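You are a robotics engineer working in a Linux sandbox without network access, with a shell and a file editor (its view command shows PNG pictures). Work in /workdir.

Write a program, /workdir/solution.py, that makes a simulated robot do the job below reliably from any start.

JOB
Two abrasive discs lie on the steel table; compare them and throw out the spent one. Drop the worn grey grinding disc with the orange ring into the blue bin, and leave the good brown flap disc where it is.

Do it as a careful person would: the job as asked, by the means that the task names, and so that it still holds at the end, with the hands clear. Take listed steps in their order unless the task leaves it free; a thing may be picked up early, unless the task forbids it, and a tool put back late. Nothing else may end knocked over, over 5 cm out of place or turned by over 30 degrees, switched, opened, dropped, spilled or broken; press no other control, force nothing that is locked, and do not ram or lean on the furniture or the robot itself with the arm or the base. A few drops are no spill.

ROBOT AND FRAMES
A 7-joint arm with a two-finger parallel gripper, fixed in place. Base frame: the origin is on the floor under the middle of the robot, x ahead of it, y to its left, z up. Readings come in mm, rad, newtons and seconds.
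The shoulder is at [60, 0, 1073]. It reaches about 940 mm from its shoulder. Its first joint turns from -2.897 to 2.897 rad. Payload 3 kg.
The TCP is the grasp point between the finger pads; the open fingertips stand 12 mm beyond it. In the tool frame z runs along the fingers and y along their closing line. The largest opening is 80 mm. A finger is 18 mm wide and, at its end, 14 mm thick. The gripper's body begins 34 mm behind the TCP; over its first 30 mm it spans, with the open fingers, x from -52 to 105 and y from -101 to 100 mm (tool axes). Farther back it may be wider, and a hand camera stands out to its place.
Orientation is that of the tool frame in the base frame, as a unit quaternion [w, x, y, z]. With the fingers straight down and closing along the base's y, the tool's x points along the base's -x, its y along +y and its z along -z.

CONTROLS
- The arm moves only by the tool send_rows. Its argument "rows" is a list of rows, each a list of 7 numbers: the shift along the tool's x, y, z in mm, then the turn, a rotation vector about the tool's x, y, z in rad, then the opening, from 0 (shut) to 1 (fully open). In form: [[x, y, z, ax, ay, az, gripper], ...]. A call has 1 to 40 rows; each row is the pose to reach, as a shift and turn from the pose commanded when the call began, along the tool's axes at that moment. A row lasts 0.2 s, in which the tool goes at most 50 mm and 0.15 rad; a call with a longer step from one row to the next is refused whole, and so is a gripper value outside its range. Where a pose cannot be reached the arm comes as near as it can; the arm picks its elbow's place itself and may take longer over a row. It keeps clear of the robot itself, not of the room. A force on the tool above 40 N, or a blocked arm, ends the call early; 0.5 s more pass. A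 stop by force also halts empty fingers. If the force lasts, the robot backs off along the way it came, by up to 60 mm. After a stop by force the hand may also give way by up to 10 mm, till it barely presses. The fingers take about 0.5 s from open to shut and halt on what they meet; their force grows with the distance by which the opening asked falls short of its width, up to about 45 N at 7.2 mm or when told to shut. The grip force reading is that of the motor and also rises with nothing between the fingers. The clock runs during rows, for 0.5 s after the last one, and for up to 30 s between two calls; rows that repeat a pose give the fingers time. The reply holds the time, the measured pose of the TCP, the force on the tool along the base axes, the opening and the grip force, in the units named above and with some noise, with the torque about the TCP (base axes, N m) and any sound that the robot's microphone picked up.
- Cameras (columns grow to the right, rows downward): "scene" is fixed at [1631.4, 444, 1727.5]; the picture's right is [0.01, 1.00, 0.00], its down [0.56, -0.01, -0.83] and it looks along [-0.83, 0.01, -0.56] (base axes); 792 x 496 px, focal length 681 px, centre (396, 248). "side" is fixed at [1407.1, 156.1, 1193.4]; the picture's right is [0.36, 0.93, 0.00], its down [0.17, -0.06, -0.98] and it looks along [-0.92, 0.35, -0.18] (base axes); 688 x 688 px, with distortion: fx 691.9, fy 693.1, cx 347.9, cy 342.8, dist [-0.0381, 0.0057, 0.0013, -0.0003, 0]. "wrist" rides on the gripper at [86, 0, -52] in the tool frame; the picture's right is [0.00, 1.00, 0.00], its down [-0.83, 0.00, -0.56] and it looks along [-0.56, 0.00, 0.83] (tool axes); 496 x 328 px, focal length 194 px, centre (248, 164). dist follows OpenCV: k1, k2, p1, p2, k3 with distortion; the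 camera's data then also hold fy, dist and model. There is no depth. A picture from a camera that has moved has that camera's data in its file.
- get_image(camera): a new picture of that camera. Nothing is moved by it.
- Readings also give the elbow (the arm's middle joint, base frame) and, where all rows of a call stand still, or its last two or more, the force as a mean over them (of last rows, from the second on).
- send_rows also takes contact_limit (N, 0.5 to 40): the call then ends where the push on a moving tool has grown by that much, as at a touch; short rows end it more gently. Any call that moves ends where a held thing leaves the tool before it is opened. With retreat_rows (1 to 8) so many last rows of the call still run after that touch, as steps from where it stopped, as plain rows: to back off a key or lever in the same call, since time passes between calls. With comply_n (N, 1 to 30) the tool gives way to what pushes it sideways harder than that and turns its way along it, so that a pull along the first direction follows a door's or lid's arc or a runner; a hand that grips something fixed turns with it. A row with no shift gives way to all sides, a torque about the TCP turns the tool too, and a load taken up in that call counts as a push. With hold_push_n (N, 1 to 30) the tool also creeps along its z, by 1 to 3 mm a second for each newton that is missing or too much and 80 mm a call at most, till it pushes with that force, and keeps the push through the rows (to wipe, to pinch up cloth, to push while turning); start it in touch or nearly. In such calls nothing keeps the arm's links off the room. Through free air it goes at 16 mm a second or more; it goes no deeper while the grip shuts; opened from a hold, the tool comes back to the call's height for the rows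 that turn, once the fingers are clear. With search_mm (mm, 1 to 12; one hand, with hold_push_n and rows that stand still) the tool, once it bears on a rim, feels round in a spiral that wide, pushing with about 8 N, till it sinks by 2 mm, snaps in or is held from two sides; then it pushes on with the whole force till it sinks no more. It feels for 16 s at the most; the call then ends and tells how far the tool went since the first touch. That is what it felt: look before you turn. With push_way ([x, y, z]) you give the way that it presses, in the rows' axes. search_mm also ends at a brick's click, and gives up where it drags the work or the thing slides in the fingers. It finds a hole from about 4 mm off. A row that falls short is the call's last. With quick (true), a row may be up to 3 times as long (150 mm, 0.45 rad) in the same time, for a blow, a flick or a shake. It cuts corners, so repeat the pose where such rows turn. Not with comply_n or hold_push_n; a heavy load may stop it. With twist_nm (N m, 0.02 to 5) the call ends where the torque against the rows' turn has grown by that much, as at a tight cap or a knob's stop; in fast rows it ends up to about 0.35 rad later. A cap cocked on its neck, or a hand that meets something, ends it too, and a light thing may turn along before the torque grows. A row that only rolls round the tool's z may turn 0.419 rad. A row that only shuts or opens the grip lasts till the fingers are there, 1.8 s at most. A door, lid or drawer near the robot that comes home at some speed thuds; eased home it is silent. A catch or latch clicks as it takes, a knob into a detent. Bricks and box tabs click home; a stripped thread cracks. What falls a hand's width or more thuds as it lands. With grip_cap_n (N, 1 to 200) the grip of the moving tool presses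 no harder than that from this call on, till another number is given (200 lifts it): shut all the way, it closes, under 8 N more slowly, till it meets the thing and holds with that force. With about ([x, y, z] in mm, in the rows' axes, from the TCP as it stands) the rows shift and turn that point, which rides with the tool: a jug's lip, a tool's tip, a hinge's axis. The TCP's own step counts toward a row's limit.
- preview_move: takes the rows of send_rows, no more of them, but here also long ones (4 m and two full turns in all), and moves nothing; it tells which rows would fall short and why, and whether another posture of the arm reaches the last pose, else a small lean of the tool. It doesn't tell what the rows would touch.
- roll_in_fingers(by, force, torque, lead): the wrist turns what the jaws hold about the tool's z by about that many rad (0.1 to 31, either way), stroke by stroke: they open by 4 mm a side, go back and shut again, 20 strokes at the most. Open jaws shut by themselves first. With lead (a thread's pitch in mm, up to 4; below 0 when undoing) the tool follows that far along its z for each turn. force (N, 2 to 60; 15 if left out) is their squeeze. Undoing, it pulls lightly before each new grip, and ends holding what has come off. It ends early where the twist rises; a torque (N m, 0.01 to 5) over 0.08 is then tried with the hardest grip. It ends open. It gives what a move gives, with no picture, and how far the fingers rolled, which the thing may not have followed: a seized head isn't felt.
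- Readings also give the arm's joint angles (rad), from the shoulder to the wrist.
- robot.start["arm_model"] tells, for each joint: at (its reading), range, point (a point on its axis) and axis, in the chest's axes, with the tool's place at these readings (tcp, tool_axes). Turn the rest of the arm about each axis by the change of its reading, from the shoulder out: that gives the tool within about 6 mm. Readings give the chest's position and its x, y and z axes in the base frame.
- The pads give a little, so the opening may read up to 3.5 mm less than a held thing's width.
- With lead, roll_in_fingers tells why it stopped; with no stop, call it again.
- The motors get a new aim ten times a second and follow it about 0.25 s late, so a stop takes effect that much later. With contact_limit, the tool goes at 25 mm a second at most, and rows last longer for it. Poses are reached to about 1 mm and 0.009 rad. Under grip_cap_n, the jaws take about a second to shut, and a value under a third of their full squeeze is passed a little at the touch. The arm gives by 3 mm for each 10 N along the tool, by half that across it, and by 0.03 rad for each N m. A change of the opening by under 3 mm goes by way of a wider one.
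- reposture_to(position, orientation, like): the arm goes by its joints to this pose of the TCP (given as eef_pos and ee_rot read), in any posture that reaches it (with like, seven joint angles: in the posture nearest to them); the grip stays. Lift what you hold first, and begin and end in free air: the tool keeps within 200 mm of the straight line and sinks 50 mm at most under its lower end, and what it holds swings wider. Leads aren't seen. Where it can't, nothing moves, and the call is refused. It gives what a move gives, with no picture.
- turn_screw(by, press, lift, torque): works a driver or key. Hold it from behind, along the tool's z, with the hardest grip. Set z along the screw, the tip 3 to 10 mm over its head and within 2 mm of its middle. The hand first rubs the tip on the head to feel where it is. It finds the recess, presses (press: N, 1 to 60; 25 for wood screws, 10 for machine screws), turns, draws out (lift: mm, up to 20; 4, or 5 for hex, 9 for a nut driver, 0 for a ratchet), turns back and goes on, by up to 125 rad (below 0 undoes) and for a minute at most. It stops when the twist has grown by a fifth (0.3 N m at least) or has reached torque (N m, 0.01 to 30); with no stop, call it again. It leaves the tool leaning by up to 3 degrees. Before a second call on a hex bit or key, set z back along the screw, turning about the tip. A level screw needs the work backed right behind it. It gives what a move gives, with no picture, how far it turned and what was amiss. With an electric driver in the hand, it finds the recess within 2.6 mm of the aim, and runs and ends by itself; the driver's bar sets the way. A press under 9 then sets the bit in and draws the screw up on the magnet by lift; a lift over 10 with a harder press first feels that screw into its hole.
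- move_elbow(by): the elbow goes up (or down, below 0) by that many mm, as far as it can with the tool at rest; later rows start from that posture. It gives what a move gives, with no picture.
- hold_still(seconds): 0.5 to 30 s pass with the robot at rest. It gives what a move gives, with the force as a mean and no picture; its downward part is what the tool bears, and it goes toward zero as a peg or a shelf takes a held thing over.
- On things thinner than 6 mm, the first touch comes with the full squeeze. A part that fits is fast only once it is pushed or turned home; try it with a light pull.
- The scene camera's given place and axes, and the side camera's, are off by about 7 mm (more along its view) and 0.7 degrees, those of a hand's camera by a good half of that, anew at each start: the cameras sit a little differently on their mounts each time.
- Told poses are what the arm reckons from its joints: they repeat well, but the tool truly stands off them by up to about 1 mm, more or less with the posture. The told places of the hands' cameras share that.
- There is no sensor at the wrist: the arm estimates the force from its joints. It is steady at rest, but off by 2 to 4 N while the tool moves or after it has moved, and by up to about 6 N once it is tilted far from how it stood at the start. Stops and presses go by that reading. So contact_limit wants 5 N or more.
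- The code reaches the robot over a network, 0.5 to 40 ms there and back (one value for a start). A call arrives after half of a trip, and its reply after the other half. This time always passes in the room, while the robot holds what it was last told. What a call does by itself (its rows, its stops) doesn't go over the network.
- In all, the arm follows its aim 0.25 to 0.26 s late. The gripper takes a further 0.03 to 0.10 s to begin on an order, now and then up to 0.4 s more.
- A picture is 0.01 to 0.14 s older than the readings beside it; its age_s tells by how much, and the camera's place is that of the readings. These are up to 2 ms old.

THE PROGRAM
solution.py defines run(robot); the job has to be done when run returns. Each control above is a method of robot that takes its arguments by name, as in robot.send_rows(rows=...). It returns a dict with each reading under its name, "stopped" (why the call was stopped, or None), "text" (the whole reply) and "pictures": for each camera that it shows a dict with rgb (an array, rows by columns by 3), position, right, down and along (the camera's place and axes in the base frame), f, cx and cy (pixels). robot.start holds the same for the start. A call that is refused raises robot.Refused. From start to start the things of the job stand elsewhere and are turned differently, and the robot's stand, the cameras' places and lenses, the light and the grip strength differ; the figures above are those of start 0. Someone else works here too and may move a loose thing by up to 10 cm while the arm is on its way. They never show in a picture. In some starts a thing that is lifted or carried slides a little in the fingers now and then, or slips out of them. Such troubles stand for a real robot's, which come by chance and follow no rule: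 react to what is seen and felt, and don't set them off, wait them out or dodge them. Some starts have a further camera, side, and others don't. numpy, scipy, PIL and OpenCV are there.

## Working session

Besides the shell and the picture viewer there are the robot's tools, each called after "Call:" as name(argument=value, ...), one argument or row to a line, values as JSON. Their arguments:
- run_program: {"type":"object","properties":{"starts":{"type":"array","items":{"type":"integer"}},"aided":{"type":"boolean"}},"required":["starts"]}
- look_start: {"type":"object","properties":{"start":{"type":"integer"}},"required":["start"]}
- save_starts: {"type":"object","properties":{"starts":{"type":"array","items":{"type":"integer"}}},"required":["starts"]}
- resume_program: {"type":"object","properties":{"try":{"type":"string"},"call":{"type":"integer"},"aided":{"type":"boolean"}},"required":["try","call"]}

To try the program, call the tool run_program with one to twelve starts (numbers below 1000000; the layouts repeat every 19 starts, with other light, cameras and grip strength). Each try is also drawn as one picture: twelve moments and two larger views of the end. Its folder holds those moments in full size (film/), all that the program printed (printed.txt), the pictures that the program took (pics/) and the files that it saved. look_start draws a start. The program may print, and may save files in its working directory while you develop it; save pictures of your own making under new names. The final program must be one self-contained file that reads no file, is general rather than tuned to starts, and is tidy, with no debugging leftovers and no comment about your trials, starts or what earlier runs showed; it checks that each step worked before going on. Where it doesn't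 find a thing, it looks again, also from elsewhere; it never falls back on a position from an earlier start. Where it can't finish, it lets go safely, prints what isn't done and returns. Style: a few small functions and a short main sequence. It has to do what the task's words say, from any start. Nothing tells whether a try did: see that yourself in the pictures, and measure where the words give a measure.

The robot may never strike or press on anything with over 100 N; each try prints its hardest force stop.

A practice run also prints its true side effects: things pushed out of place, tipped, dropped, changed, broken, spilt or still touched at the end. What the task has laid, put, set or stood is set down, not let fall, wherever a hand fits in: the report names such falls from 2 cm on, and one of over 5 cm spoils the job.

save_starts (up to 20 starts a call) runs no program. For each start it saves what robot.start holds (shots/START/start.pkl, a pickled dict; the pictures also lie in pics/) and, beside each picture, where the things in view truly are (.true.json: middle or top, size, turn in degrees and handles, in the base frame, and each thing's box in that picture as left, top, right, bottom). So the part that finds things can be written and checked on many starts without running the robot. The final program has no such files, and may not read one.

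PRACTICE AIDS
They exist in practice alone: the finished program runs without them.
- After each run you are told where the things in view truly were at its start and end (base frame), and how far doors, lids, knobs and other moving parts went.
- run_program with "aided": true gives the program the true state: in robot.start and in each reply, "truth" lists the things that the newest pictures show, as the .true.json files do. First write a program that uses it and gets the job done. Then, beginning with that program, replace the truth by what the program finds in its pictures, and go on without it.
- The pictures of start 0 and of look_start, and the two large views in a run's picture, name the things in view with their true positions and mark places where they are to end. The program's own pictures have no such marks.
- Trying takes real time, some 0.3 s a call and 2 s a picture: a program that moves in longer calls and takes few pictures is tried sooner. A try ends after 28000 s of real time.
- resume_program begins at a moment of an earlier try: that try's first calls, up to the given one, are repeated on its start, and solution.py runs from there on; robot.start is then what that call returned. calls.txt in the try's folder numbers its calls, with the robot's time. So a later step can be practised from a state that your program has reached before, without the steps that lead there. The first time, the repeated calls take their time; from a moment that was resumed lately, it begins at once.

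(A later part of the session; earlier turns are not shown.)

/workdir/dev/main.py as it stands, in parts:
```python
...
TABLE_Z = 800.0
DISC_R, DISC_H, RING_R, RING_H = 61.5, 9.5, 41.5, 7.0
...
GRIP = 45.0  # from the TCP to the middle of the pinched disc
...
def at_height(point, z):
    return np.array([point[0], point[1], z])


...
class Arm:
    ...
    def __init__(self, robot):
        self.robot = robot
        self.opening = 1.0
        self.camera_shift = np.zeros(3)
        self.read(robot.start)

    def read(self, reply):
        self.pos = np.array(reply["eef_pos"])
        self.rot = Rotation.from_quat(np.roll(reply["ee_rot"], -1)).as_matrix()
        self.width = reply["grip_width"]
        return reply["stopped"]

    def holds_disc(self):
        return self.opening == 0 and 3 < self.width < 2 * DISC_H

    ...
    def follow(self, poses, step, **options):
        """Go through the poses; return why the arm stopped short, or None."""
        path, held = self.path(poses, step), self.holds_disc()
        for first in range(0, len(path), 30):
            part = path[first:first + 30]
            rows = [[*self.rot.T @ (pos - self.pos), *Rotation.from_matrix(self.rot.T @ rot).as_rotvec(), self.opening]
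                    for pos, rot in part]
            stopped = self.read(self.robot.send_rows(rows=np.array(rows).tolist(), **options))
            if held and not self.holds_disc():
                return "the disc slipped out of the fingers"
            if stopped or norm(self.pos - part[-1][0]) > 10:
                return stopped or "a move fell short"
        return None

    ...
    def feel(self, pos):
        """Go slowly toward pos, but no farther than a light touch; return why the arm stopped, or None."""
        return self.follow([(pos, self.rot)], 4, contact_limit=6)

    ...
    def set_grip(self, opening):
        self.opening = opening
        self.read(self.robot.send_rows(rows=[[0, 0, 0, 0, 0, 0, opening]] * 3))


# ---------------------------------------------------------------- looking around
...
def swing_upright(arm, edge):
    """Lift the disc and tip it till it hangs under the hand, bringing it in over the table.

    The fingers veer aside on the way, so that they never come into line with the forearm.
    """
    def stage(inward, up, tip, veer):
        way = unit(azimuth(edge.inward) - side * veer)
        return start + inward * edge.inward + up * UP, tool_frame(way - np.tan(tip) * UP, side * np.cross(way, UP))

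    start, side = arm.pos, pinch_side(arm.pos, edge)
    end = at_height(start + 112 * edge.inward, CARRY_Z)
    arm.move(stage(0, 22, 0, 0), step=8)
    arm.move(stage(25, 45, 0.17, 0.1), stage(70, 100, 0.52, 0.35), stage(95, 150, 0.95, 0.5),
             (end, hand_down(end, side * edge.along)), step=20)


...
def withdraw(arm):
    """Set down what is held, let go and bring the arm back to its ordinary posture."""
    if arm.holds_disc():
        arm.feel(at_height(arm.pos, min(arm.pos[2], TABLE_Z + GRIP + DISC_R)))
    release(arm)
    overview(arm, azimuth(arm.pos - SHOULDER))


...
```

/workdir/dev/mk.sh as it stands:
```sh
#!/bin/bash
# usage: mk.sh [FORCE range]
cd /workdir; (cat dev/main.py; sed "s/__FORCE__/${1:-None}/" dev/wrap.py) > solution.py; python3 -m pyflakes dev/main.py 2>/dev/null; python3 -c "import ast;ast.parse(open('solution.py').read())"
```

Call:
run_program(
  starts=[3,5,6,7,8,9,11,12,14,15,16,17],
  aided=true,
)

```text
start 3: the program ran to its end; ended at 308 s after 167 calls; force stops 0; side effects: none; picture: runs/014_start3/film.png
truly, at the start (base frame, mm): worn grinding disc middle [274.0, 782.0, 805.0], turned 162.0 degrees; offcut bin middle [618.0, 373.0, 862.0], turned -154.0 degrees; four-and-a-half-inch coarse flap disc middle [581.0, 721.0, 803.0], turned 65.0 degrees
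truly, at the end (base frame, mm): worn grinding disc middle [638.0, 337.0, 827.0], turned 79.0 degrees; offcut bin middle [618.0, 373.0, 862.0], turned -154.0 degrees; four-and-a-half-inch coarse flap disc middle [581.0, 721.0, 803.0], turned 65.0 degrees; plywood offcut middle [596.0, 375.0, 813.0], turned -177.0 degrees; plywood offcut middle [607.0, 429.0, 813.0], turned -134.0 degrees; drill spindle middle [841.0, 560.0, 862.0], turned to -0.0 degrees (shut 0.0, open 360.0)
truly, parts that move: drill spindle turns from 0 (shut) to 360 (open) degrees: -0 at the start, -0 to -0 on the way, -0 at the end; drill head speed dial turns from -45 (shut) to 45 (open) degrees: -45 at the start, -45 to -45 on the way, -45 at the end
Looking again: the disc slipped out of the fingers.
Looking again: the disc slipped out of the fingers.
Looking again: a move fell short.
Looking again: the disc slipped out of the fingers.
The worn disc is in the bin.

start 5: the program ran to its end; ended at 304 s after 174 calls; force stops 0; side effects: worn disc on the floor; picture: runs/014_start5/film.png
truly, at the start (base frame, mm): worn grinding disc middle [438.0, 580.0, 805.0], turned 73.0 degrees; offcut bin middle [670.0, 419.0, 862.0], turned 117.0 degrees; four-and-a-half-inch coarse flap disc middle [634.0, 667.0, 803.0], turned 147.0 degrees; plywood offcut middle [621.0, 383.0, 813.0], turned 129.0 degrees; plywood offcut middle [661.0, 437.0, 813.0], turned 92.0 degrees
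truly, at the end (base frame, mm): worn grinding disc middle [244.0, 472.0, 5.0], turned -91.0 degrees; offcut bin middle [670.0, 419.0, 862.0], turned 117.0 degrees; four-and-a-half-inch coarse flap disc middle [634.0, 667.0, 803.0], turned 147.0 degrees
truly, parts that move: drill spindle turns from 0 (shut) to 360 (open) degrees: -0 at the start, -0 to -0 on the way, -0 at the end
Looking again: the disc slipped out of the fingers.
Looking again: the disc slipped out of the fingers.
Looking again: the disc slipped out of the fingers.
Looking again: a move fell short.
Not done, the worn disc was not seen in the bin: the worn disc is not in sight.

start 6: the program ran to its end; ended at 170 s after 92 calls; force stops 0; side effects: none; picture: runs/014_start6/film.png
truly, at the start (base frame, mm): worn grinding disc middle [421.0, 652.0, 805.0], turned -51.0 degrees; offcut bin middle [622.0, 418.0, 862.0], turned 154.0 degrees; four-and-a-half-inch coarse flap disc middle [608.0, 665.0, 803.0], turned -135.0 degrees
truly, at the end (base frame, mm): worn grinding disc middle [617.0, 393.0, 818.0], turned -152.0 degrees; offcut bin middle [623.0, 417.0, 862.0], turned 154.0 degrees; four-and-a-half-inch coarse flap disc middle [608.0, 665.0, 803.0], turned -135.0 degrees; plywood offcut middle [660.0, 460.0, 813.0], turned 173.0 degrees; plywood offcut middle [621.0, 502.0, 813.0], turned 126.0 degrees; plywood offcut middle [551.0, 357.0, 813.0], turned 150.0 degrees; drill spindle middle [912.0, 489.0, 862.0], turned to -0.0 degrees (shut 0.0, open 360.0)
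truly, parts that move: drill spindle turns from 0 (shut) to 360 (open) degrees: -0 at the start, -0 to -0 on the way, -0 at the end
Looking again: the disc slipped out of the fingers.
Looking again: the disc slipped out of the fingers.
Looking again: the disc slipped out of the fingers.
The worn disc is in the bin.

start 7: the program ran to its end; ended at 199 s after 108 calls; force stops 0; side effects: none; picture: runs/014_start7/film.png
truly, at the start (base frame, mm): worn grinding disc middle [338.0, 669.0, 805.0], turned 47.0 degrees; offcut bin middle [607.0, 430.0, 862.0], turned -84.0 degrees; four-and-a-half-inch coarse flap disc middle [545.0, 709.0, 803.0], turned 163.0 degrees
truly, at the end (base frame, mm): worn grinding disc middle [570.0, 412.0, 821.0], turned 126.0 degrees; offcut bin middle [608.0, 420.0, 862.0], turned -80.0 degrees; four-and-a-half-inch coarse flap disc middle [545.0, 709.0, 803.0], turned 163.0 degrees; plywood offcut middle [659.0, 408.0, 813.0], turned -93.0 degrees; plywood offcut middle [675.0, 447.0, 813.0], turned -50.0 degrees; plywood offcut middle [528.0, 446.0, 813.0], turned -73.0 degrees; drill spindle middle [806.0, 525.0, 862.0], turned to -0.0 degrees (shut 0.0, open 360.0); drill tool head middle [969.0, 347.0, 890.0], turned -133.0 degrees
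truly, parts that move: drill spindle turns from 0 (shut) to 360 (open) degrees: -0 at the start, -0 to -0 on the way, -0 at the end
Looking again: the disc slipped out of the fingers.
Looking again: the disc slipped out of the fingers.
Looking again: the disc slipped out of the fingers.
The worn disc is in the bin.

start 8: the program ran to its end; ended at 108 s after 55 calls; force stops 0; side effects: none; picture: runs/014_start8/film.png
truly, at the start (base frame, mm): worn grinding disc middle [223.0, 762.0, 805.0], turned 25.0 degrees; offcut bin middle [577.0, 475.0, 862.0], turned -30.0 degrees; four-and-a-half-inch coarse flap disc middle [479.0, 692.0, 803.0], turned 26.0 degrees; plywood offcut middle [537.0, 435.0, 813.0], turned -10.0 degrees
truly, at the end (base frame, mm): worn grinding disc middle [555.0, 433.0, 827.0], turned 102.0 degrees; offcut bin middle [573.0, 476.0, 862.0], turned -29.0 degrees; four-and-a-half-inch coarse flap disc middle [479.0, 692.0, 803.0], turned 26.0 degrees; plywood offcut middle [596.0, 461.0, 813.0], turned -48.0 degrees; plywood offcut middle [540.0, 436.0, 813.0], turned -28.0 degrees; plywood offcut middle [596.0, 533.0, 813.0], turned -18.0 degrees; drill spindle middle [805.0, 525.0, 862.0], turned to -0.0 degrees (shut 0.0, open 360.0)
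truly, parts that move: drill spindle turns from 0 (shut) to 360 (open) degrees: -0 at the start, -0 to -0 on the way, -0 at the end
Looking again: the disc slipped out of the fingers.
Looking again: the disc slipped out of the fingers.
The worn disc is in the bin.

start 9: the program ran to its end; ended at 269 s after 153 calls; force stops 0; side effects: none; picture: runs/014_start9/film.png
truly, at the start (base frame, mm): worn grinding disc middle [334.0, 631.0, 805.0], turned 25.0 degrees; offcut bin middle [675.0, 336.0, 862.0], turned 96.0 degrees; four-and-a-half-inch coarse flap disc middle [707.0, 638.0, 803.0], turned -174.0 degrees
truly, at the end (base frame, mm): worn grinding disc middle [639.0, 328.0, 827.0], turned -67.0 degrees; offcut bin middle [675.0, 336.0, 862.0], turned 96.0 degrees; four-and-a-half-inch coarse flap disc middle [707.0, 638.0, 803.0], turned -174.0 degrees; plywood offcut middle [678.0, 356.0, 813.0], turned 73.0 degrees; plywood offcut middle [732.0, 327.0, 813.0], turned 116.0 degrees; plywood offcut middle [616.0, 320.0, 813.0], turned 107.0 degrees; drill spindle middle [841.0, 560.0, 862.0], turned to -0.0 degrees (shut 0.0, open 360.0); drill tool head middle [1005.0, 382.0, 890.0], turned -133.0 degrees
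truly, parts that move: drill spindle turns from 0 (shut) to 360 (open) degrees: -0 at the start, -0 to -0 on the way, -0 at the end
Looking again: the disc slipped out of the fingers.
Looking again: a move fell short.
Looking again: the disc slipped out of the fingers.
The worn disc is in the bin.

start 11: the program ran to its end; ended at 171 s after 92 calls; force stops 0; side effects: none; picture: runs/014_start11/film.png
truly, at the start (base frame, mm): worn grinding disc middle [476.0, 582.0, 805.0], turned -20.0 degrees; offcut bin middle [736.0, 463.0, 862.0], turned 87.0 degrees; four-and-a-half-inch coarse flap disc middle [676.0, 733.0, 803.0], turned -118.0 degrees
truly, at the end (base frame, mm): worn grinding disc middle [687.0, 475.0, 865.0], turned -78.0 degrees; offcut bin middle [736.0, 465.0, 862.0], turned 86.0 degrees; four-and-a-half-inch coarse flap disc middle [676.0, 733.0, 803.0], turned -118.0 degrees; plywood offcut middle [675.0, 457.0, 813.0], turned 98.0 degrees; plywood offcut middle [737.0, 484.0, 813.0], turned 61.0 degrees; plywood offcut middle [790.0, 445.0, 813.0], turned 106.0 degrees; drill spindle middle [947.0, 525.0, 862.0], turned to -0.0 degrees (shut 0.0, open 360.0)
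truly, parts that move: drill spindle turns from 0 (shut) to 360 (open) degrees: -0 at the start, -0 to -0 on the way, -0 at the end
Looking again: the disc slipped out of the fingers.
Looking again: the disc slipped out of the fingers.
Looking again: the disc slipped out of the fingers.
The worn disc is in the bin.

start 12: the program ran to its end; ended at 165 s after 92 calls; force stops 0; side effects: none; picture: runs/014_start12/film.png
truly, at the start (base frame, mm): worn grinding disc middle [362.0, 595.0, 805.0], turned -70.0 degrees; offcut bin middle [654.0, 234.0, 862.0], turned 55.0 degrees; four-and-a-half-inch coarse flap disc middle [573.0, 629.0, 803.0], turned -135.0 degrees
truly, at the end (base frame, mm): worn grinding disc middle [634.0, 243.0, 823.0], turned -114.0 degrees; offcut bin middle [655.0, 236.0, 862.0], turned 54.0 degrees; four-and-a-half-inch coarse flap disc middle [573.0, 629.0, 803.0], turned -135.0 degrees; plywood offcut middle [670.0, 255.0, 813.0], turned 36.0 degrees; plywood offcut middle [692.0, 188.0, 813.0], turned 72.0 degrees; plywood offcut middle [579.0, 294.0, 813.0], turned 41.0 degrees; drill spindle middle [876.0, 454.0, 862.0], turned to -0.0 degrees (shut 0.0, open 360.0)
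truly, parts that move: drill spindle turns from 0 (shut) to 360 (open) degrees: -0 at the start, -0 to -0 on the way, -0 at the end
Looking again: the disc slipped out of the fingers.
Looking again: the disc slipped out of the fingers.
Looking again: the disc slipped out of the fingers.
Looking again: the disc slipped out of the fingers.
The worn disc is in the bin.

start 14: the program ran to its end; ended at 339 s after 185 calls; force stops 0; side effects: none; picture: runs/014_start14/film.png
truly, at the start (base frame, mm): worn grinding disc middle [322.0, 717.0, 805.0], turned -18.0 degrees; offcut bin middle [581.0, 489.0, 862.0], turned 147.0 degrees; four-and-a-half-inch coarse flap disc middle [578.0, 734.0, 803.0], turned 51.0 degrees; plywood offcut middle [557.0, 434.0, 813.0], turned 159.0 degrees; plywood offcut middle [565.0, 500.0, 813.0], turned 122.0 degrees
truly, at the end (base frame, mm): worn grinding disc middle [563.0, 457.0, 827.0], turned -142.0 degrees; offcut bin middle [581.0, 489.0, 862.0], turned 147.0 degrees; four-and-a-half-inch coarse flap disc middle [578.0, 734.0, 803.0], turned 51.0 degrees; plywood offcut middle [567.0, 505.0, 813.0], turned 123.0 degrees; plywood offcut middle [624.0, 527.0, 813.0], turned 167.0 degrees; plywood offcut middle [557.0, 434.0, 813.0], turned 159.0 degrees; drill spindle middle [876.0, 525.0, 862.0], turned to -0.0 degrees (shut 0.0, open 360.0)
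truly, parts that move: drill spindle turns from 0 (shut) to 360 (open) degrees: -0 at the start, -0 to -0 on the way, -0 at the end
Looking again: the disc slipped out of the fingers.
Looking again: the disc slipped out of the fingers.
Looking again: the disc slipped out of the fingers.
Looking again: the disc slipped out of the fingers.
The worn disc is in the bin.

start 15: the program ran to its end; ended at 250 s after 140 calls; force stops 0; side effects: worn disc on the floor; picture: runs/014_start15/film.png
truly, at the start (base frame, mm): worn grinding disc middle [436.0, 586.0, 805.0], turned 117.0 degrees; offcut bin middle [682.0, 529.0, 862.0], turned 141.0 degrees; four-and-a-half-inch coarse flap disc middle [584.0, 718.0, 803.0], turned -177.0 degrees
truly, at the end (base frame, mm): offcut bin middle [683.0, 528.0, 862.0], turned 142.0 degrees; four-and-a-half-inch coarse flap disc middle [584.0, 718.0, 803.0], turned -177.0 degrees
truly, parts that move: drill spindle turns from 0 (shut) to 360 (open) degrees: -0 at the start, -0 to -0 on the way, -0 at the end; drill head speed dial turns from -45 (shut) to 45 (open) degrees: -45 at the start, -45 to -45 on the way, -45 at the end
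Looking again: the disc slipped out of the fingers.
Looking again: a move fell short.
Looking again: the disc slipped out of the fingers.
Not done, the worn disc was not seen in the bin: the worn disc is not in sight.

start 16: the program ran to its end; ended at 117 s after 56 calls; force stops 0; side effects: none; picture: runs/014_start16/film.png
truly, at the start (base frame, mm): worn grinding disc middle [607.0, 576.0, 805.0], turned -29.0 degrees; offcut bin middle [715.0, 448.0, 862.0], turned -44.0 degrees; four-and-a-half-inch coarse flap disc middle [573.0, 771.0, 803.0], turned -135.0 degrees
truly, at the end (base frame, mm): worn grinding disc middle [742.0, 465.0, 827.0], turned 130.0 degrees; offcut bin middle [715.0, 448.0, 862.0], turned -44.0 degrees; four-and-a-half-inch coarse flap disc middle [573.0, 771.0, 803.0], turned -135.0 degrees; plywood offcut middle [665.0, 419.0, 813.0], turned -24.0 degrees; plywood offcut middle [762.0, 513.0, 813.0], turned -64.0 degrees; drill spindle middle [876.0, 596.0, 862.0], turned to -0.0 degrees (shut 0.0, open 360.0); drill tool head middle [1040.0, 418.0, 890.0], turned -133.0 degrees; drill head speed dial middle [1100.0, 351.0, 936.0], turned to -45.0 degrees (shut -45.0, open 45.0)
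truly, parts that move: drill spindle turns from 0 (shut) to 360 (open) degrees: -0 at the start, -0 to -0 on the way, -0 at the end; drill head speed dial turns from -45 (shut) to 45 (open) degrees: -45 at the start, -45 to -45 on the way, -45 at the end
Looking again: the disc slipped out of the fingers.
Looking again: the disc slipped out of the fingers.
The worn disc is in the bin.

start 17: the program ran to its end; ended at 65 s after 34 calls; force stops 0; side effects: none; picture: runs/014_start17/film.png
truly, at the start (base frame, mm): worn grinding disc middle [467.0, 636.0, 805.0], turned 155.0 degrees; offcut bin middle [655.0, 410.0, 862.0], turned 73.0 degrees; four-and-a-half-inch coarse flap disc middle [675.0, 677.0, 803.0], turned 139.0 degrees
truly, at the end (base frame, mm): worn grinding disc middle [698.0, 391.0, 827.0], turned -10.0 degrees; offcut bin middle [664.0, 410.0, 862.0], turned 73.0 degrees; four-and-a-half-inch coarse flap disc middle [675.0, 677.0, 803.0], turned 139.0 degrees; plywood offcut middle [661.0, 437.0, 813.0], turned 64.0 degrees; plywood offcut middle [600.0, 418.0, 813.0], turned 86.0 degrees; plywood offcut middle [732.0, 346.0, 813.0], turned 76.0 degrees; drill spindle middle [841.0, 560.0, 862.0], turned to -0.0 degrees (shut 0.0, open 360.0); drill tool head middle [1005.0, 382.0, 890.0], turned -133.0 degrees; drill head speed dial middle [1065.0, 316.0, 936.0], turned to -45.0 degrees (shut -45.0, open 45.0)
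truly, parts that move: drill spindle turns from 0 (shut) to 360 (open) degrees: -0 at the start, -0 to -0 on the way, -0 at the end; drill head speed dial turns from -45 (shut) to 45 (open) degrees: -45 at the start, -45 to -45 on the way, -45 at the end
Looking again: the disc slipped out of the fingers.
The worn disc is in the bin.
```

```bash
cd /workdir; python3 dev/drops.py '014_*'; for s in 3 5 9 15; do echo == $s; grep -B7 -A1 "out of reach" runs/014_start$s/log.txt | grep -v "get_image\|best_" | cut -c1-200 | head -24; done
```

```text
014_start11 bin [ 185. -193.] -48.0 flap [334.  40.]
     forced [ 81. 117. 179.]  62 -> (array([158.,  32.,   5.]), 180)
     forced [106.  45. 262.]  90 -> (array([100., -49.,  62.]), 90)
     forced [ 134. -197.  271.]  85 -> (array([ 159., -150.,   65.]), 90)
014_start12 bin [  65. -297.] -80.0 flap [287.  40.]
     SLIP   [ 92. 164. 262.]  -> (array([ 89., 162.,  62.]), 90)
     forced [ 87. 160. 203.]  90 -> (array([ 87., 163.,  62.]), 90)
     forced [ 77. -42. 261.]  90 -> (array([  88., -109.,   61.]), 90)
     forced [  56. -297.  265.]  90 -> (array([  57., -276.,   23.]), 167)
014_start14 bin [143. -65.] 12.0 flap [314. 110.]
     SLIP   [ 84. 279. 192.]  -> (array([ 50., 274.,   5.]), 0)
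     forced [-20. 275.  27.]  0 -> (array([ 45., 296.,   5.]), 0)
     forced [ 61. 298. 123.]  38 -> (array([ 61., 290.,   5.]), 0)
     SLIP   [ 92. 292. 260.]  -> (array([ 42., 293.,   5.]), 0)
014_start15 bin [ 242. -108.] 6.0 flap [306.  95.]
     forced [115.  78. 261.]  90 -> (array([167., 127.,   5.]), 180)
     forced [ 36. 125.  84.]  22 -> (array([ 78., 115.,   5.]), 180)
     forced [165. -35. 261.]  89 -> (array([ 354., 2273., -738.]), 90)
014_start16 bin [ 160. -189.] 1.0 flap [288. 140.]
     forced [105.  44. 262.]  90 -> (array([ 99., -52.,  61.]), 90)
     forced [ 138. -176.  267.]  86 -> (array([ 191., -196.,   27.]), 180)
014_start17 bin [ 141. -173.] -62.0 flap [344.   1.]
     forced [ 126. -123.  262.]  90 -> (array([ 158., -217.,   27.]), 180)
014_start3 bin [  87. -173.] 71.0 flap [307.  99.]
     forced [ 81. 361. 178.]  62 -> (array([157., 279.,   5.]), 180)
     forced [ 74. 281. 147.]  50 -> (array([ 60., 284.,   5.]), 180)
     forced [ 55. 284. 113.]  34 -> (array([ 84., 273.,   5.]), 180)
     SLIP   [ 95. 274. 261.]  -> (array([ 97., 281.,  62.]), 90)
014_start5 bin [ 158. -177.] -18.0 flap [308.  23.]
     forced [ 55. 120. 114.]  34 -> (array([113., 101.,   5.]), 0)
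     forced [ 81. 120. 179.]  62 -> (array([ 57., 141.,   5.]), 0)
     SLIP   [ 91. 142. 247.]  -> (array([ 48., 156.,   5.]), 0)
     forced [ -1. 156.  42.]  6 -> (array([-106.,  161., -795.]), 180)
014_start6 bin [ 123. -144.] 19.0 flap [288.  40.]
     forced [ 75. 164. 155.]  54 -> (array([ 42., 180.,   5.]), 0)
     forced [115. -34. 262.]  90 -> (array([110.,  -3.,  62.]), 90)
     forced [ 122. -141.  263.]  90 -> (array([ 102., -158.,   18.]), 171)
014_start7 bin [ 170. -125.] -39.0 flap [324. 116.]
     forced [ 83. 234. 178.]  62 -> (array([160., 169.,   5.]), 180)
     forced [ 83. 168. 178.]  62 -> (array([161., 100.,   5.]), 0)
     forced [153. -57. 261.]  89 -> (array([ 131., -112.,   21.]), 12)
014_start8 bin [182. -72.] 15.0 flap [266. 151.]
     forced [129. 202. 262.]  90 -> (array([126.,  52.,  62.]), 90)
     forced [181. -68. 263.]  90 -> (array([137., -86.,  27.]), 0)
014_start9 bin [ 103. -240.] -39.0 flap [339. -49.]
     forced [ 79. 210. 179.]  62 -> (array([ 48., 223.,   5.]), 0)
     forced [ 33. 222.  83.]  22 -> (array([ 74., 213.,   5.]), 0)
     forced [ 90. 211. 250.]  86 -> (array([ 20., 218.,   5.]), 0)
== 3
== 5
== 9
== 15
```

```bash
cd /workdir; for s in 3 9 15; do echo == $s; grep -v "get_image\|^      [a-z]" runs/014_start$s/log.txt | grep -B3 "set_grip<release<withdraw" | grep -B3 -A0 "set_grip" | cut -c1-210; done; echo; grep -A22 "FORCED" runs/014_start5/log.txt | tail -23 | cut -c1-220
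```

```text
== 3
24 send_rows g<follow<move<swing_upright t 43.6 p [167.0, 676.8, 826.7] F [-0.9, 3.3, -2.4] w 9.5 q [1.72, 0.81, -0.12, 1.92, -2.22, 1.24, 1.3] 
FORCED 18 g<follow<move<swing_upright p [235.4, 746.3, 978.5] tip 62
25 send_rows g<follow<move<swing_upright t 49.0 p [236.2, 745.5, 978.5] F [1.8, 0.1, 1.2] w 0.0 q [1.17, 0.69, 0.32, 1.41, -0.8, 0.95, -0.12] 
26 send_rows g<set_grip<release<withdraw t 50.6 p [236.2, 745.5, 978.5] F [1.9, 0.4, 1.2] w 79.7 q [1.17, 0.69, 0.32, 1.41, -0.8, 0.95, -0.12] 
--
60 send_rows g<follow<move<swing_upright t 111.0 p [223.0, 620.7, 826.4] F [0.6, 3.4, -1.5] w 9.5 q [1.75, 0.75, -0.23, 2.1, -2.3, 1.25, 1.46] 
FORCED 15 g<follow<move<swing_upright p [287.3, 685.0, 947.4] tip 50
61 send_rows g<follow<move<swing_upright t 116.0 p [287.0, 685.1, 947.3] F [0.9, 1.2, 1.8] w 0.0 q [1.31, 0.55, 0.03, 1.72, -0.99, 0.74, 0.17] 
62 send_rows g<set_grip<release<withdraw t 117.6 p [287.0, 685.1, 947.3] F [0.5, 1.0, 2.1] w 79.7 q [1.31, 0.55, 0.03, 1.72, -0.99, 0.74, 0.17] 
--
FORCED 11 g<follow<move<swing_upright p [272.0, 673.4, 912.8] tip 34
97 send_rows g<follow<move<swing_upright t 179.9 p [271.3, 674.1, 913.3] F [0.4, 1.4, 3.3] w 8.9 q [1.39, 0.56, -0.01, 1.83, -1.51, 0.74, 0.61] 
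98 send_rows g<follow<feel<withdraw t 181.0 p [271.5, 674.4, 907.1] F [0.3, 1.2, 1.2] w 8.9 q [1.39, 0.58, -0.01, 1.82, -1.52, 0.74, 0.62] 
99 send_rows g<set_grip<release<withdraw t 182.5 p [271.8, 674.6, 907.4] F [0.8, 1.7, 0.5] w 79.9 q [1.39, 0.58, -0.01, 1.82, -1.52, 0.74, 0.62] 
--
133 send_rows g<follow<move<swing_upright t 241.0 p [228.4, 614.4, 826.9] F [-0.2, 2.4, -0.7] w 9.5 q [1.69, 0.73, -0.19, 2.13, -2.33, 1.27, 1.45] 
134 send_rows g<follow<move<swing_upright t 246.3 p [306.7, 694.7, 1060.8] F [1.0, 1.5, 2.0] w 0.0 q [0.96, 0.69, 0.42, 1.15, -0.27, 1.36, -1.0] 
      TEXT ['heard: thud']
135 send_rows g<set_grip<release<withdraw t 247.9 p [306.6, 694.6, 1060.8] F [1.3, 0.7, 1.5] w 79.7 q [0.96, 0.69, 0.42, 1.15, -0.27, 1.36, -1.0] 
== 9
28 send_rows g<follow<move<swing_upright t 48.7 p [269.3, 568.4, 827.1] F [-1.1, 0.5, -2.1] w 9.5 q [1.56, 0.67, -0.15, 2.26, -2.46, 1.35, 1.5] 
FORCED 18 g<follow<move<swing_upright p [339.4, 636.9, 979.0] tip 62
29 send_rows g<follow<move<swing_upright t 54.3 p [339.3, 636.8, 978.6] F [0.8, 0.5, 1.4] w 0.0 q [1.04, 0.43, 0.18, 1.82, -0.72, 0.69, -0.26] 
30 send_rows g<set_grip<release<withdraw t 55.8 p [339.3, 636.8, 978.6] F [0.8, 0.7, 1.4] w 80.1 q [1.04, 0.43, 0.18, 1.82, -0.72, 0.69, -0.26] 
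--
FORCED 8 g<follow<move<swing_upright p [298.5, 612.9, 883.1] tip 22
65 send_rows g<follow<move<swing_upright t 114.0 p [298.5, 612.9, 882.6] F [0.2, 0.2, 0.6] w 9.2 q [1.43, 0.52, -0.11, 2.05, -2.03, 0.81, 1.06] 
66 send_rows g<follow<feel<withdraw t 114.9 p [298.5, 612.9, 882.6] F [0.1, 0.2, 0.7] w 9.2 q [1.43, 0.52, -0.11, 2.05, -2.03, 0.81, 1.06] 
67 send_rows g<set_grip<release<withdraw t 116.5 p [298.5, 613.0, 882.4] F [-0.2, 0.1, 0.1] w 80.1 q [1.43, 0.52, -0.11, 2.05, -2.03, 0.8, 1.06] 
--
110 send_rows g<follow<move<swing_upright t 191.2 p [268.3, 569.3, 826.6] F [-1.5, -0.4, -1.8] w 9.2 q [1.56, 0.67, -0.14, 2.26, -2.46, 1.35, 1.5] 
FORCED 26 g<follow<move<swing_upright p [346.5, 645.5, 1050.4] tip 86
111 send_rows g<follow<move<swing_upright t 197.9 p [346.6, 645.5, 1050.1] F [-0.8, 0.4, 0.6] w 0.0 q [0.85, 0.51, 0.4, 1.46, -0.26, 1.16, -1.0] 
112 send_rows g<set_grip<release<withdraw t 199.4 p [346.5, 645.5, 1050.1] F [-0.6, 0.4, 0.5] w 79.6 q [0.85, 0.51, 0.4, 1.46, -0.26, 1.16, -1.0] 
== 15
25 send_rows g<follow<move<swing_upright t 48.5 p [412.5, 591.6, 1061.5] F [-0.5, 0.5, -1.9] w 9.5 q [0.78, 0.46, 0.33, 1.48, -0.15, 1.22, -1.24] 
FORCED 28 g<follow<move<hover p [460.4, 571.2, 1061.4] tip 90
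26 send_rows g<follow<move<hover t 51.1 p [460.5, 571.1, 1061.4] F [-1.0, 1.0, 0.3] w 0.0 q [0.72, 0.5, 0.3, 1.41, -0.15, 1.25, -1.31] 
27 send_rows g<set_grip<release<withdraw t 52.7 p [460.5, 571.1, 1061.4] F [-0.8, 0.8, 0.4] w 80.0 q [0.72, 0.5, 0.3, 1.41, -0.15, 1.25, -1.31] 
--
FORCED 8 g<follow<move<swing_upright p [371.8, 548.4, 883.7] tip 22
62 send_rows g<follow<move<swing_upright t 118.4 p [371.9, 548.3, 883.3] F [-1.5, 0.4, -0.7] w 9.2 q [1.32, 0.45, -0.17, 2.16, -2.26, 0.74, 1.21] 
63 send_rows g<follow<feel<withdraw t 119.3 p [371.9, 548.4, 883.3] F [-1.4, 0.3, -0.8] w 9.2 q [1.32, 0.45, -0.17, 2.16, -2.26, 0.74, 1.21] 
64 send_rows g<set_grip<release<withdraw t 120.8 p [371.9, 548.6, 883.3] F [-1.0, 0.6, -0.6] w 80.0 q [1.32, 0.45, -0.17, 2.16, -2.26, 0.74, 1.2] 
--
99 send_rows g<follow<move<swing_upright t 187.7 p [413.1, 589.4, 1062.3] F [-0.5, 0.1, -3.1] w 9.5 q [0.77, 0.46, 0.33, 1.49, -0.16, 1.21, -1.24] 
FORCED 35 g<follow<move<hover p [575.9, 526.7, 1061.0] tip 89
100 send_rows g<follow<move<hover t 191.4 p [575.9, 527.5, 1060.9] F [-0.9, 0.1, 0.4] w 0.0 q [0.65, 0.64, 0.22, 1.19, -0.14, 1.31, -1.49] 
101 send_rows g<set_grip<release<withdraw t 192.9 p [575.9, 527.5, 1060.9] F [-1.0, 0.0, 0.2] w 80.0 q [0.65, 0.64, 0.22, 1.19, -0.14, 1.31, -1.49] 

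FORCED 32 g<follow<move<swing_upright p [321.7, 542.7, 842.0] tip 6
133 send_rows g<follow<move<swing_upright t 239.0 p [321.7, 542.7, 842.1] F [0.9, 2.5, 0.5] w 9.2 q [1.44, 0.56, -0.16, 2.3, -2.51, 1.18, 1.47] 
134 send_rows g<follow<feel<withdraw t 239.9 p [321.6, 542.7, 842.0] F [1.0, 2.4, 0.5] w 9.2 q [1.44, 0.56, -0.16, 2.3, -2.51, 1.18, 1.47] 
135 send_rows g<set_grip<release<withdraw t 245.8 p [322.0, 543.1, 853.3] F [-1.2, -5.7, 25.5] w 75.9 q [1.44, 0.54, -0.16, 2.31, -2.51, 1.18, 1.46] 
136 send_rows g<follow<release<withdraw t 248.4 p [284.0, 510.5, 848.0] F [0.3, 1.2, -1.2] w 79.9 q [1.51, 0.49, -0.15, 2.44, -2.45, 1.24, 1.48] 
137 send_rows g<follow<release<withdraw t 251.3 p [283.3, 509.5, 1061.9] F [-0.8, 1.0, -0.1] w 79.9 q [1.44, -0.11, -0.15, 2.53, -2.37, 0.89, 1.08] 
      TEXT ['heard: thud, thud']
138 reposture_to g<reposture<look_at<overview t 255.2 p [252.9, 439.4, 1130.3] F [0.2, -0.4, 1.3] w 79.9 q [1.15, -0.24, 0.01, 2.18, -0.0, 1.2, 0.0] 
139 get_image {'camera': 'wrist'} g<picture<look_at<overview [('worn', [244.0, 472.0, 5.0], -91.0, 180), ('offc', [670.0, 419.0, 862.0], 117.0, 0), ('four', [634.0, 667.0, 803.0], 147.0, 0)]
140 send_rows g<follow<move<hover t 259.2 p [679.0, 399.4, 1069.2] F [-0.9, 0.2, -0.3] w 79.9 q [0.67, 0.65, -0.15, 1.13, 0.1, 1.37, -1.51] 
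141 get_image {'camera': 'wrist'} g<picture<view_bin<throw_out [('worn', [244.0, 472.0, 5.0], -91.0, 180), ('offc', [670.0, 419.0, 862.0], 117.0, 0), ('four', [634.0, 667.0, 803.0], 147.0, 0), ('plyw', [661.0, 437.0, 813
       find_bin 0.1s Bin(centre=([671.4, 417.5, 800. ]), angle=(3.6102619568284395))
       disc_in_bin 0.0s False
142 reposture_to g<reposture<look_at<find_again t 261.5 p [374.8, 459.0, 1130.3] F [0.3, 0.1, 1.3] w 79.9 q [0.96, -0.01, 0.01, 1.93, -0.0, 1.23, -0.85] 
143 get_image {'camera': 'wrist'} g<picture<look_at<find_again [('worn', [244.0, 472.0, 5.0], -91.0, 180), ('offc', [670.0, 419.0, 862.0], 117.0, 0), ('four', [634.0, 667.0, 803.0], 147.0, 0), ('plyw', [621.0, 383.0, 813
144 reposture_to g<reposture<look_at<find_again t 263.6 p [285.8, 468.5, 1130.2] F [-0.6, -0.1, 0.2] w 79.9 q [1.0, -0.12, 0.11, 2.05, 0.02, 1.21, -0.02] 
145 get_image {'camera': 'wrist'} g<picture<look_at<find_again [('worn', [244.0, 472.0, 5.0], -91.0, 180), ('offc', [670.0, 419.0, 862.0], 117.0, 0), ('four', [634.0, 667.0, 803.0], 147.0, 0)]
146 reposture_to g<reposture<look_at<find_again t 265.5 p [223.5, 532.0, 1130.3] F [-0.5, -0.2, -0.4] w 79.9 q [1.04, -0.01, 0.23, 1.92, 0.01, 1.23, 0.85] 
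147 get_image {'camera': 'wrist'} g<picture<look_at<find_again [('worn', [244.0, 472.0, 5.0], -91.0, 180), ('offc', [670.0, 419.0, 862.0], 117.0, 0), ('four', [634.0, 667.0, 803.0], 147.0, 0)]
       find_fallen 2.0s None
148 reposture_to g<reposture<look_at<find_again t 270.6 p [154.4, 614.5, 1130.3] F [2.2, -1.2, -0.5] w 79.9 q [1.35, 0.2, 0.07, 1.66, -0.01, 1.29, -0.83] 
149 get_image {'camera': 'wrist'} g<picture<look_at<find_again [('worn', [244.0, 472.0, 5.0], -91.0, 180), ('offc', [670.0, 419.0, 862.0], 117.0, 0), ('four', [634.0, 667.0, 803.0], 147.0, 0)]
150 reposture_to g<reposture<look_at<find_again t 272.5 p [69.6, 585.8, 1130.2] F [0.1, -0.3, -0.2] w 79.9 q [1.44, 0.08, 0.12, 1.81, -0.01, 1.25, 0.01] 
```

```bash
cd /workdir; python3 - <<'E'
s=open('dev/main.py').read()
def rep(a,b):
    global s
    assert s.count(a)==1,a
    s=s.replace(a,b)
rep('''        self.camera_shift = np.zeros(3)
        self.read''','''        self.camera_shift = np.zeros(3)
        self.trail = []  # the poses passed since the fingers last shut or opened
        self.read''')
rep('''            if held and not self.holds_disc():
                return "the disc''','''            self.trail += part[:np.argmin([norm(pos - self.pos) for pos, _ in part]) + 1]
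            if held and not self.holds_disc():
                return "the disc''')
rep('''        self.read(self.robot.send_rows(rows=[[0, 0, 0, 0, 0, 0, opening]] * 3))
''','''        self.read(self.robot.send_rows(rows=[[0, 0, 0, 0, 0, 0, opening]] * 3))
        self.trail = [(self.pos, self.rot)]
''')
rep('''    """Set down what is held, let go and bring the arm back to its ordinary posture."""
    if arm.holds_disc():
        arm.feel(at_height(arm.pos, min(arm.pos[2], TABLE_Z + GRIP + DISC_R)))
''','''    """Put a held disc back where it was taken, let go and bring the arm into its ordinary posture."""
    if arm.holds_disc():
        arm.follow(arm.trail[::-1], 30)
''')
rep('start + 112 * edge.inward','start + 124 * edge.inward')
rep('stage(95, 150, 0.95, 0.5)','stage(102, 150, 0.95, 0.5)')
open('dev/main.py','w').write(s)
E
dev/mk.sh
```

```text
(no output)
```

Call:
run_program(
  starts=[101,202,303,404,505,606,707,808,909,1010,1111,1212],
  aided=false,
)

```text
start 101: the program ran to its end; ended at 84 s after 42 calls; force stops 0; side effects: none; picture: runs/015_start101/film.png
truly, at the start (base frame, mm): worn grinding disc middle [421.0, 652.0, 805.0], turned -51.0 degrees; offcut bin middle [622.0, 418.0, 862.0], turned 154.0 degrees; four-and-a-half-inch coarse flap disc middle [608.0, 665.0, 803.0], turned -135.0 degrees
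truly, at the end (base frame, mm): worn grinding disc middle [606.0, 376.0, 827.0], turned 168.0 degrees; offcut bin middle [622.0, 418.0, 862.0], turned 154.0 degrees; four-and-a-half-inch coarse flap disc middle [608.0, 665.0, 803.0], turned -135.0 degrees; plywood offcut middle [609.0, 441.0, 813.0], turned 131.0 degrees; plywood offcut middle [661.0, 462.0, 813.0], turned 172.0 degrees; drill spindle middle [912.0, 489.0, 862.0], turned to -0.0 degrees (shut 0.0, open 360.0)
truly, parts that move: drill spindle turns from 0 (shut) to 360 (open) degrees: -0 at the start, -0 to -0 on the way, -0 at the end
The worn disc is in the bin.

start 202: the program ran to its end; ended at 74 s after 37 calls; force stops 0; side effects: none; picture: runs/015_start202/film.png
truly, at the start (base frame, mm): worn grinding disc middle [362.0, 595.0, 805.0], turned -70.0 degrees; offcut bin middle [654.0, 234.0, 862.0], turned 55.0 degrees; four-and-a-half-inch coarse flap disc middle [573.0, 629.0, 803.0], turned -135.0 degrees
truly, at the end (base frame, mm): worn grinding disc middle [612.0, 261.0, 827.0], turned -147.0 degrees; offcut bin middle [654.0, 234.0, 862.0], turned 55.0 degrees; four-and-a-half-inch coarse flap disc middle [573.0, 629.0, 803.0], turned -135.0 degrees; plywood offcut middle [672.0, 250.0, 813.0], turned 34.0 degrees; plywood offcut middle [690.0, 190.0, 813.0], turned 75.0 degrees; plywood offcut middle [600.0, 251.0, 813.0], turned 45.0 degrees; drill spindle middle [876.0, 454.0, 862.0], turned to -0.0 degrees (shut 0.0, open 360.0)
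truly, parts that move: drill spindle turns from 0 (shut) to 360 (open) degrees: -0 at the start, -0 to -0 on the way, -0 at the end
The worn disc is in the bin.

start 303: the program ran to its end; ended at 99 s after 61 calls; force stops 0; side effects: none; picture: runs/015_start303/film.png
truly, at the start (base frame, mm): worn grinding disc middle [373.0, 652.0, 805.0], turned -120.0 degrees; offcut bin middle [601.0, 506.0, 862.0], turned -124.0 degrees; four-and-a-half-inch coarse flap disc middle [849.0, 725.0, 803.0], turned -107.0 degrees
truly, at the end (base frame, mm): worn grinding disc middle [347.0, 626.0, 805.0], turned -122.0 degrees; offcut bin middle [601.0, 506.0, 862.0], turned -124.0 degrees; four-and-a-half-inch coarse flap disc middle [849.0, 725.0, 803.0], turned -107.0 degrees; plywood offcut middle [590.0, 490.0, 813.0], turned -149.0 degrees; plywood offcut middle [564.0, 550.0, 813.0], turned -104.0 degrees; plywood offcut middle [656.0, 481.0, 813.0], turned -112.0 degrees; drill spindle middle [911.0, 560.0, 862.0], turned to -0.0 degrees (shut 0.0, open 360.0)
truly, parts that move: drill spindle turns from 0 (shut) to 360 (open) degrees: -0 at the start, -0 to -0 on the way, -0 at the end
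Looking again: the bin is not in sight.
Not done, the worn disc was not seen in the bin: the bin is not in sight.

start 404: the program ran to its end; ended at 73 s after 39 calls; force stops 0; side effects: none; picture: runs/015_start404/film.png
truly, at the start (base frame, mm): worn grinding disc middle [438.0, 580.0, 805.0], turned 73.0 degrees; offcut bin middle [670.0, 419.0, 862.0], turned 117.0 degrees; four-and-a-half-inch coarse flap disc middle [634.0, 667.0, 803.0], turned 147.0 degrees
truly, at the end (base frame, mm): worn grinding disc middle [634.0, 399.0, 827.0], turned 51.0 degrees; offcut bin middle [670.0, 419.0, 862.0], turned 117.0 degrees; four-and-a-half-inch coarse flap disc middle [634.0, 667.0, 803.0], turned 147.0 degrees; plywood offcut middle [673.0, 442.0, 813.0], turned 94.0 degrees; plywood offcut middle [726.0, 430.0, 813.0], turned 137.0 degrees; drill spindle middle [876.0, 525.0, 862.0], turned to -0.0 degrees (shut 0.0, open 360.0); drill tool head middle [1040.0, 347.0, 890.0], turned -133.0 degrees
truly, parts that move: drill spindle turns from 0 (shut) to 360 (open) degrees: -0 at the start, -0 to -0 on the way, -0 at the end
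The worn disc is in the bin.

start 505: the program ran to its end; ended at 72 s after 37 calls; force stops 0; side effects: none; picture: runs/015_start505/film.png
truly, at the start (base frame, mm): worn grinding disc middle [476.0, 582.0, 805.0], turned -20.0 degrees; offcut bin middle [736.0, 463.0, 862.0], turned 87.0 degrees; four-and-a-half-inch coarse flap disc middle [676.0, 733.0, 803.0], turned -118.0 degrees
truly, at the end (base frame, mm): worn grinding disc middle [691.0, 468.0, 827.0], turned -70.0 degrees; offcut bin middle [736.0, 463.0, 862.0], turned 87.0 degrees; four-and-a-half-inch coarse flap disc middle [676.0, 733.0, 803.0], turned -118.0 degrees; plywood offcut middle [746.0, 491.0, 813.0], turned 65.0 degrees; plywood offcut middle [671.0, 502.0, 813.0], turned 102.0 degrees; plywood offcut middle [790.0, 445.0, 813.0], turned 107.0 degrees; drill spindle middle [947.0, 525.0, 862.0], turned to -0.0 degrees (shut 0.0, open 360.0)
truly, parts that move: drill spindle turns from 0 (shut) to 360 (open) degrees: -0 at the start, -0 to -0 on the way, -0 at the end
The worn disc is in the bin.

start 606: the program ran to its end; ended at 82 s after 41 calls; force stops 0; side effects: none; picture: runs/015_start606/film.png
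truly, at the start (base frame, mm): worn grinding disc middle [467.0, 636.0, 805.0], turned 155.0 degrees; offcut bin middle [655.0, 410.0, 862.0], turned 73.0 degrees; four-and-a-half-inch coarse flap disc middle [675.0, 677.0, 803.0], turned 139.0 degrees
truly, at the end (base frame, mm): worn grinding disc middle [616.0, 427.0, 827.0], turned 92.0 degrees; offcut bin middle [655.0, 410.0, 862.0], turned 73.0 degrees; four-and-a-half-inch coarse flap disc middle [675.0, 677.0, 803.0], turned 139.0 degrees; plywood offcut middle [662.0, 427.0, 813.0], turned 50.0 degrees; plywood offcut middle [703.0, 380.0, 813.0], turned 93.0 degrees; drill spindle middle [841.0, 560.0, 862.0], turned to -0.0 degrees (shut 0.0, open 360.0); drill tool head middle [1005.0, 382.0, 890.0], turned -133.0 degrees; drill head speed dial middle [1065.0, 316.0, 936.0], turned to -45.0 degrees (shut -45.0, open 45.0)
truly, parts that move: drill spindle turns from 0 (shut) to 360 (open) degrees: -0 at the start, -0 to -0 on the way, -0 at the end; drill head speed dial turns from -45 (shut) to 45 (open) degrees: -45 at the start, -45 to -45 on the way, -45 at the end
The worn disc is in the bin.

start 707: the program ran to its end; ended at 140 s after 67 calls; force stops 0; side effects: none; picture: runs/015_start707/film.png
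truly, at the start (base frame, mm): worn grinding disc middle [370.0, 825.0, 805.0], turned 134.0 degrees; offcut bin middle [491.0, 600.0, 862.0], turned -124.0 degrees; four-and-a-half-inch coarse flap disc middle [643.0, 700.0, 803.0], turned -135.0 degrees
truly, at the end (base frame, mm): worn grinding disc middle [467.0, 618.0, 827.0], turned 107.0 degrees; offcut bin middle [491.0, 600.0, 862.0], turned -124.0 degrees; four-and-a-half-inch coarse flap disc middle [643.0, 700.0, 803.0], turned -135.0 degrees; plywood offcut middle [469.0, 578.0, 813.0], turned -160.0 degrees; plywood offcut middle [546.0, 574.0, 813.0], turned -112.0 degrees; plywood offcut middle [452.0, 643.0, 813.0], turned -104.0 degrees; sanding block middle [587.0, 870.0, 815.0], turned -65.0 degrees
Looking again: the disc slipped out of the fingers.
The worn disc is in the bin.

start 808: the program ran to its end; ended at 140 s after 75 calls; force stops 0; side effects: none; picture: runs/015_start808/film.png
truly, at the start (base frame, mm): worn grinding disc middle [379.0, 645.0, 805.0], turned -31.0 degrees; offcut bin middle [728.0, 376.0, 862.0], turned 47.0 degrees; four-and-a-half-inch coarse flap disc middle [648.0, 660.0, 803.0], turned 37.0 degrees
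truly, at the end (base frame, mm): worn grinding disc middle [699.0, 403.0, 827.0], turned -142.0 degrees; offcut bin middle [728.0, 376.0, 862.0], turned 47.0 degrees; four-and-a-half-inch coarse flap disc middle [648.0, 660.0, 803.0], turned 37.0 degrees; plywood offcut middle [746.0, 387.0, 813.0], turned 22.0 degrees; plywood offcut middle [758.0, 327.0, 813.0], turned 67.0 degrees; drill spindle middle [912.0, 489.0, 862.0], turned to -0.0 degrees (shut 0.0, open 360.0); drill tool head middle [1075.0, 312.0, 890.0], turned -133.0 degrees
truly, parts that move: drill spindle turns from 0 (shut) to 360 (open) degrees: -0 at the start, -0 to -0 on the way, -0 at the end; drill head speed dial turns from -45 (shut) to 45 (open) degrees: -45 at the start, -45 to -45 on the way, -45 at the end
Looking again: the disc slipped out of the fingers.
The worn disc is in the bin.

start 909: the program ran to its end; ended at 89 s after 39 calls; force stops 0; side effects: none; picture: runs/015_start909/film.png
truly, at the start (base frame, mm): worn grinding disc middle [607.0, 576.0, 805.0], turned -29.0 degrees; offcut bin middle [715.0, 448.0, 862.0], turned -44.0 degrees; four-and-a-half-inch coarse flap disc middle [573.0, 771.0, 803.0], turned -135.0 degrees
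truly, at the end (base frame, mm): worn grinding disc middle [699.0, 442.0, 824.0], turned 115.0 degrees; offcut bin middle [715.0, 448.0, 862.0], turned -44.0 degrees; four-and-a-half-inch coarse flap disc middle [573.0, 771.0, 803.0], turned -135.0 degrees; plywood offcut middle [666.0, 419.0, 813.0], turned -24.0 degrees; plywood offcut middle [749.0, 498.0, 813.0], turned -32.0 degrees; drill spindle middle [876.0, 596.0, 862.0], turned to -0.0 degrees (shut 0.0, open 360.0); drill tool head middle [1040.0, 418.0, 890.0], turned -133.0 degrees
truly, parts that move: drill spindle turns from 0 (shut) to 360 (open) degrees: -0 at the start, -0 to -0 on the way, -0 at the end; drill head speed dial turns from -45 (shut) to 45 (open) degrees: -45 at the start, -45 to -45 on the way, -45 at the end; drill head rocker switch turns from -12 (shut) to 12 (open) degrees: -12 at the start, -12 to -12 on the way, -12 at the end
The worn disc is in the bin.

start 1010: the program ran to its end; ended at 80 s after 39 calls; force stops 0; side effects: none; picture: runs/015_start1010/film.png
truly, at the start (base frame, mm): worn grinding disc middle [274.0, 782.0, 805.0], turned 162.0 degrees; offcut bin middle [618.0, 373.0, 862.0], turned -154.0 degrees; four-and-a-half-inch coarse flap disc middle [581.0, 721.0, 803.0], turned 65.0 degrees
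truly, at the end (base frame, mm): worn grinding disc middle [633.0, 334.0, 827.0], turned -2.0 degrees; offcut bin middle [618.0, 373.0, 862.0], turned -154.0 degrees; four-and-a-half-inch coarse flap disc middle [581.0, 721.0, 803.0], turned 65.0 degrees; plywood offcut middle [595.0, 374.0, 813.0], turned -179.0 degrees; plywood offcut middle [607.0, 429.0, 813.0], turned -134.0 degrees; drill spindle middle [841.0, 560.0, 862.0], turned to -0.0 degrees (shut 0.0, open 360.0)
truly, parts that move: drill spindle turns from 0 (shut) to 360 (open) degrees: -0 at the start, -0 to -0 on the way, -0 at the end; drill head speed dial turns from -45 (shut) to 45 (open) degrees: -45 at the start, -45 to -45 on the way, -45 at the end
The worn disc is in the bin.

start 1111: the program ran to its end; ended at 77 s after 41 calls; force stops 0; side effects: none; picture: runs/015_start1111/film.png
truly, at the start (base frame, mm): worn grinding disc middle [334.0, 631.0, 805.0], turned 25.0 degrees; offcut bin middle [675.0, 336.0, 862.0], turned 96.0 degrees; four-and-a-half-inch coarse flap disc middle [707.0, 638.0, 803.0], turned -174.0 degrees
truly, at the end (base frame, mm): worn grinding disc middle [635.0, 336.0, 827.0], turned -8.0 degrees; offcut bin middle [674.0, 336.0, 862.0], turned 96.0 degrees; four-and-a-half-inch coarse flap disc middle [707.0, 638.0, 803.0], turned -174.0 degrees; plywood offcut middle [731.0, 327.0, 813.0], turned 116.0 degrees; plywood offcut middle [685.0, 382.0, 813.0], turned 85.0 degrees; drill spindle middle [841.0, 560.0, 862.0], turned to -0.0 degrees (shut 0.0, open 360.0); drill head speed dial middle [1065.0, 316.0, 936.0], turned to -45.0 degrees (shut -45.0, open 45.0); drill tool head middle [1005.0, 382.0, 890.0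], turned -133.0 degrees
truly, parts that move: drill spindle turns from 0 (shut) to 360 (open) degrees: -0 at the start, -0 to -0 on the way, -0 at the end; drill head speed dial turns from -45 (shut) to 45 (open) degrees: -45 at the start, -45 to -45 on the way, -45 at the end; drill head rocker switch turns from -12 (shut) to 12 (open) degrees: -12 at the start, -12 to -12 on the way, -12 at the end
The worn disc is in the bin.

start 1212: the program ran to its end; ended at 211 s after 110 calls; force stops 0; side effects: none; picture: runs/015_start1212/film.png
truly, at the start (base frame, mm): worn grinding disc middle [436.0, 586.0, 805.0], turned 117.0 degrees; offcut bin middle [682.0, 529.0, 862.0], turned 141.0 degrees; four-and-a-half-inch coarse flap disc middle [584.0, 719.0, 803.0], turned -177.0 degrees
truly, at the end (base frame, mm): worn grinding disc middle [660.0, 503.0, 827.0], turned 111.0 degrees; offcut bin middle [682.0, 529.0, 862.0], turned 141.0 degrees; four-and-a-half-inch coarse flap disc middle [584.0, 719.0, 803.0], turned -177.0 degrees; plywood offcut middle [651.0, 476.0, 813.0], turned 153.0 degrees; plywood offcut middle [668.0, 543.0, 813.0], turned 117.0 degrees; plywood offcut middle [728.0, 563.0, 813.0], turned 161.0 degrees; drill spindle middle [876.0, 525.0, 862.0], turned to -0.0 degrees (shut 0.0, open 360.0); nineteen-millimetre spanner middle [778.0, 848.0, 805.0], turned -123.0 degrees
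truly, parts that move: drill spindle turns from 0 (shut) to 360 (open) degrees: -0 at the start, -0 to -0 on the way, -0 at the end
Looking again: the disc slipped out of the fingers.
Looking again: the disc slipped out of the fingers.
Looking again: the disc slipped out of the fingers.
The worn disc is in the bin.
```

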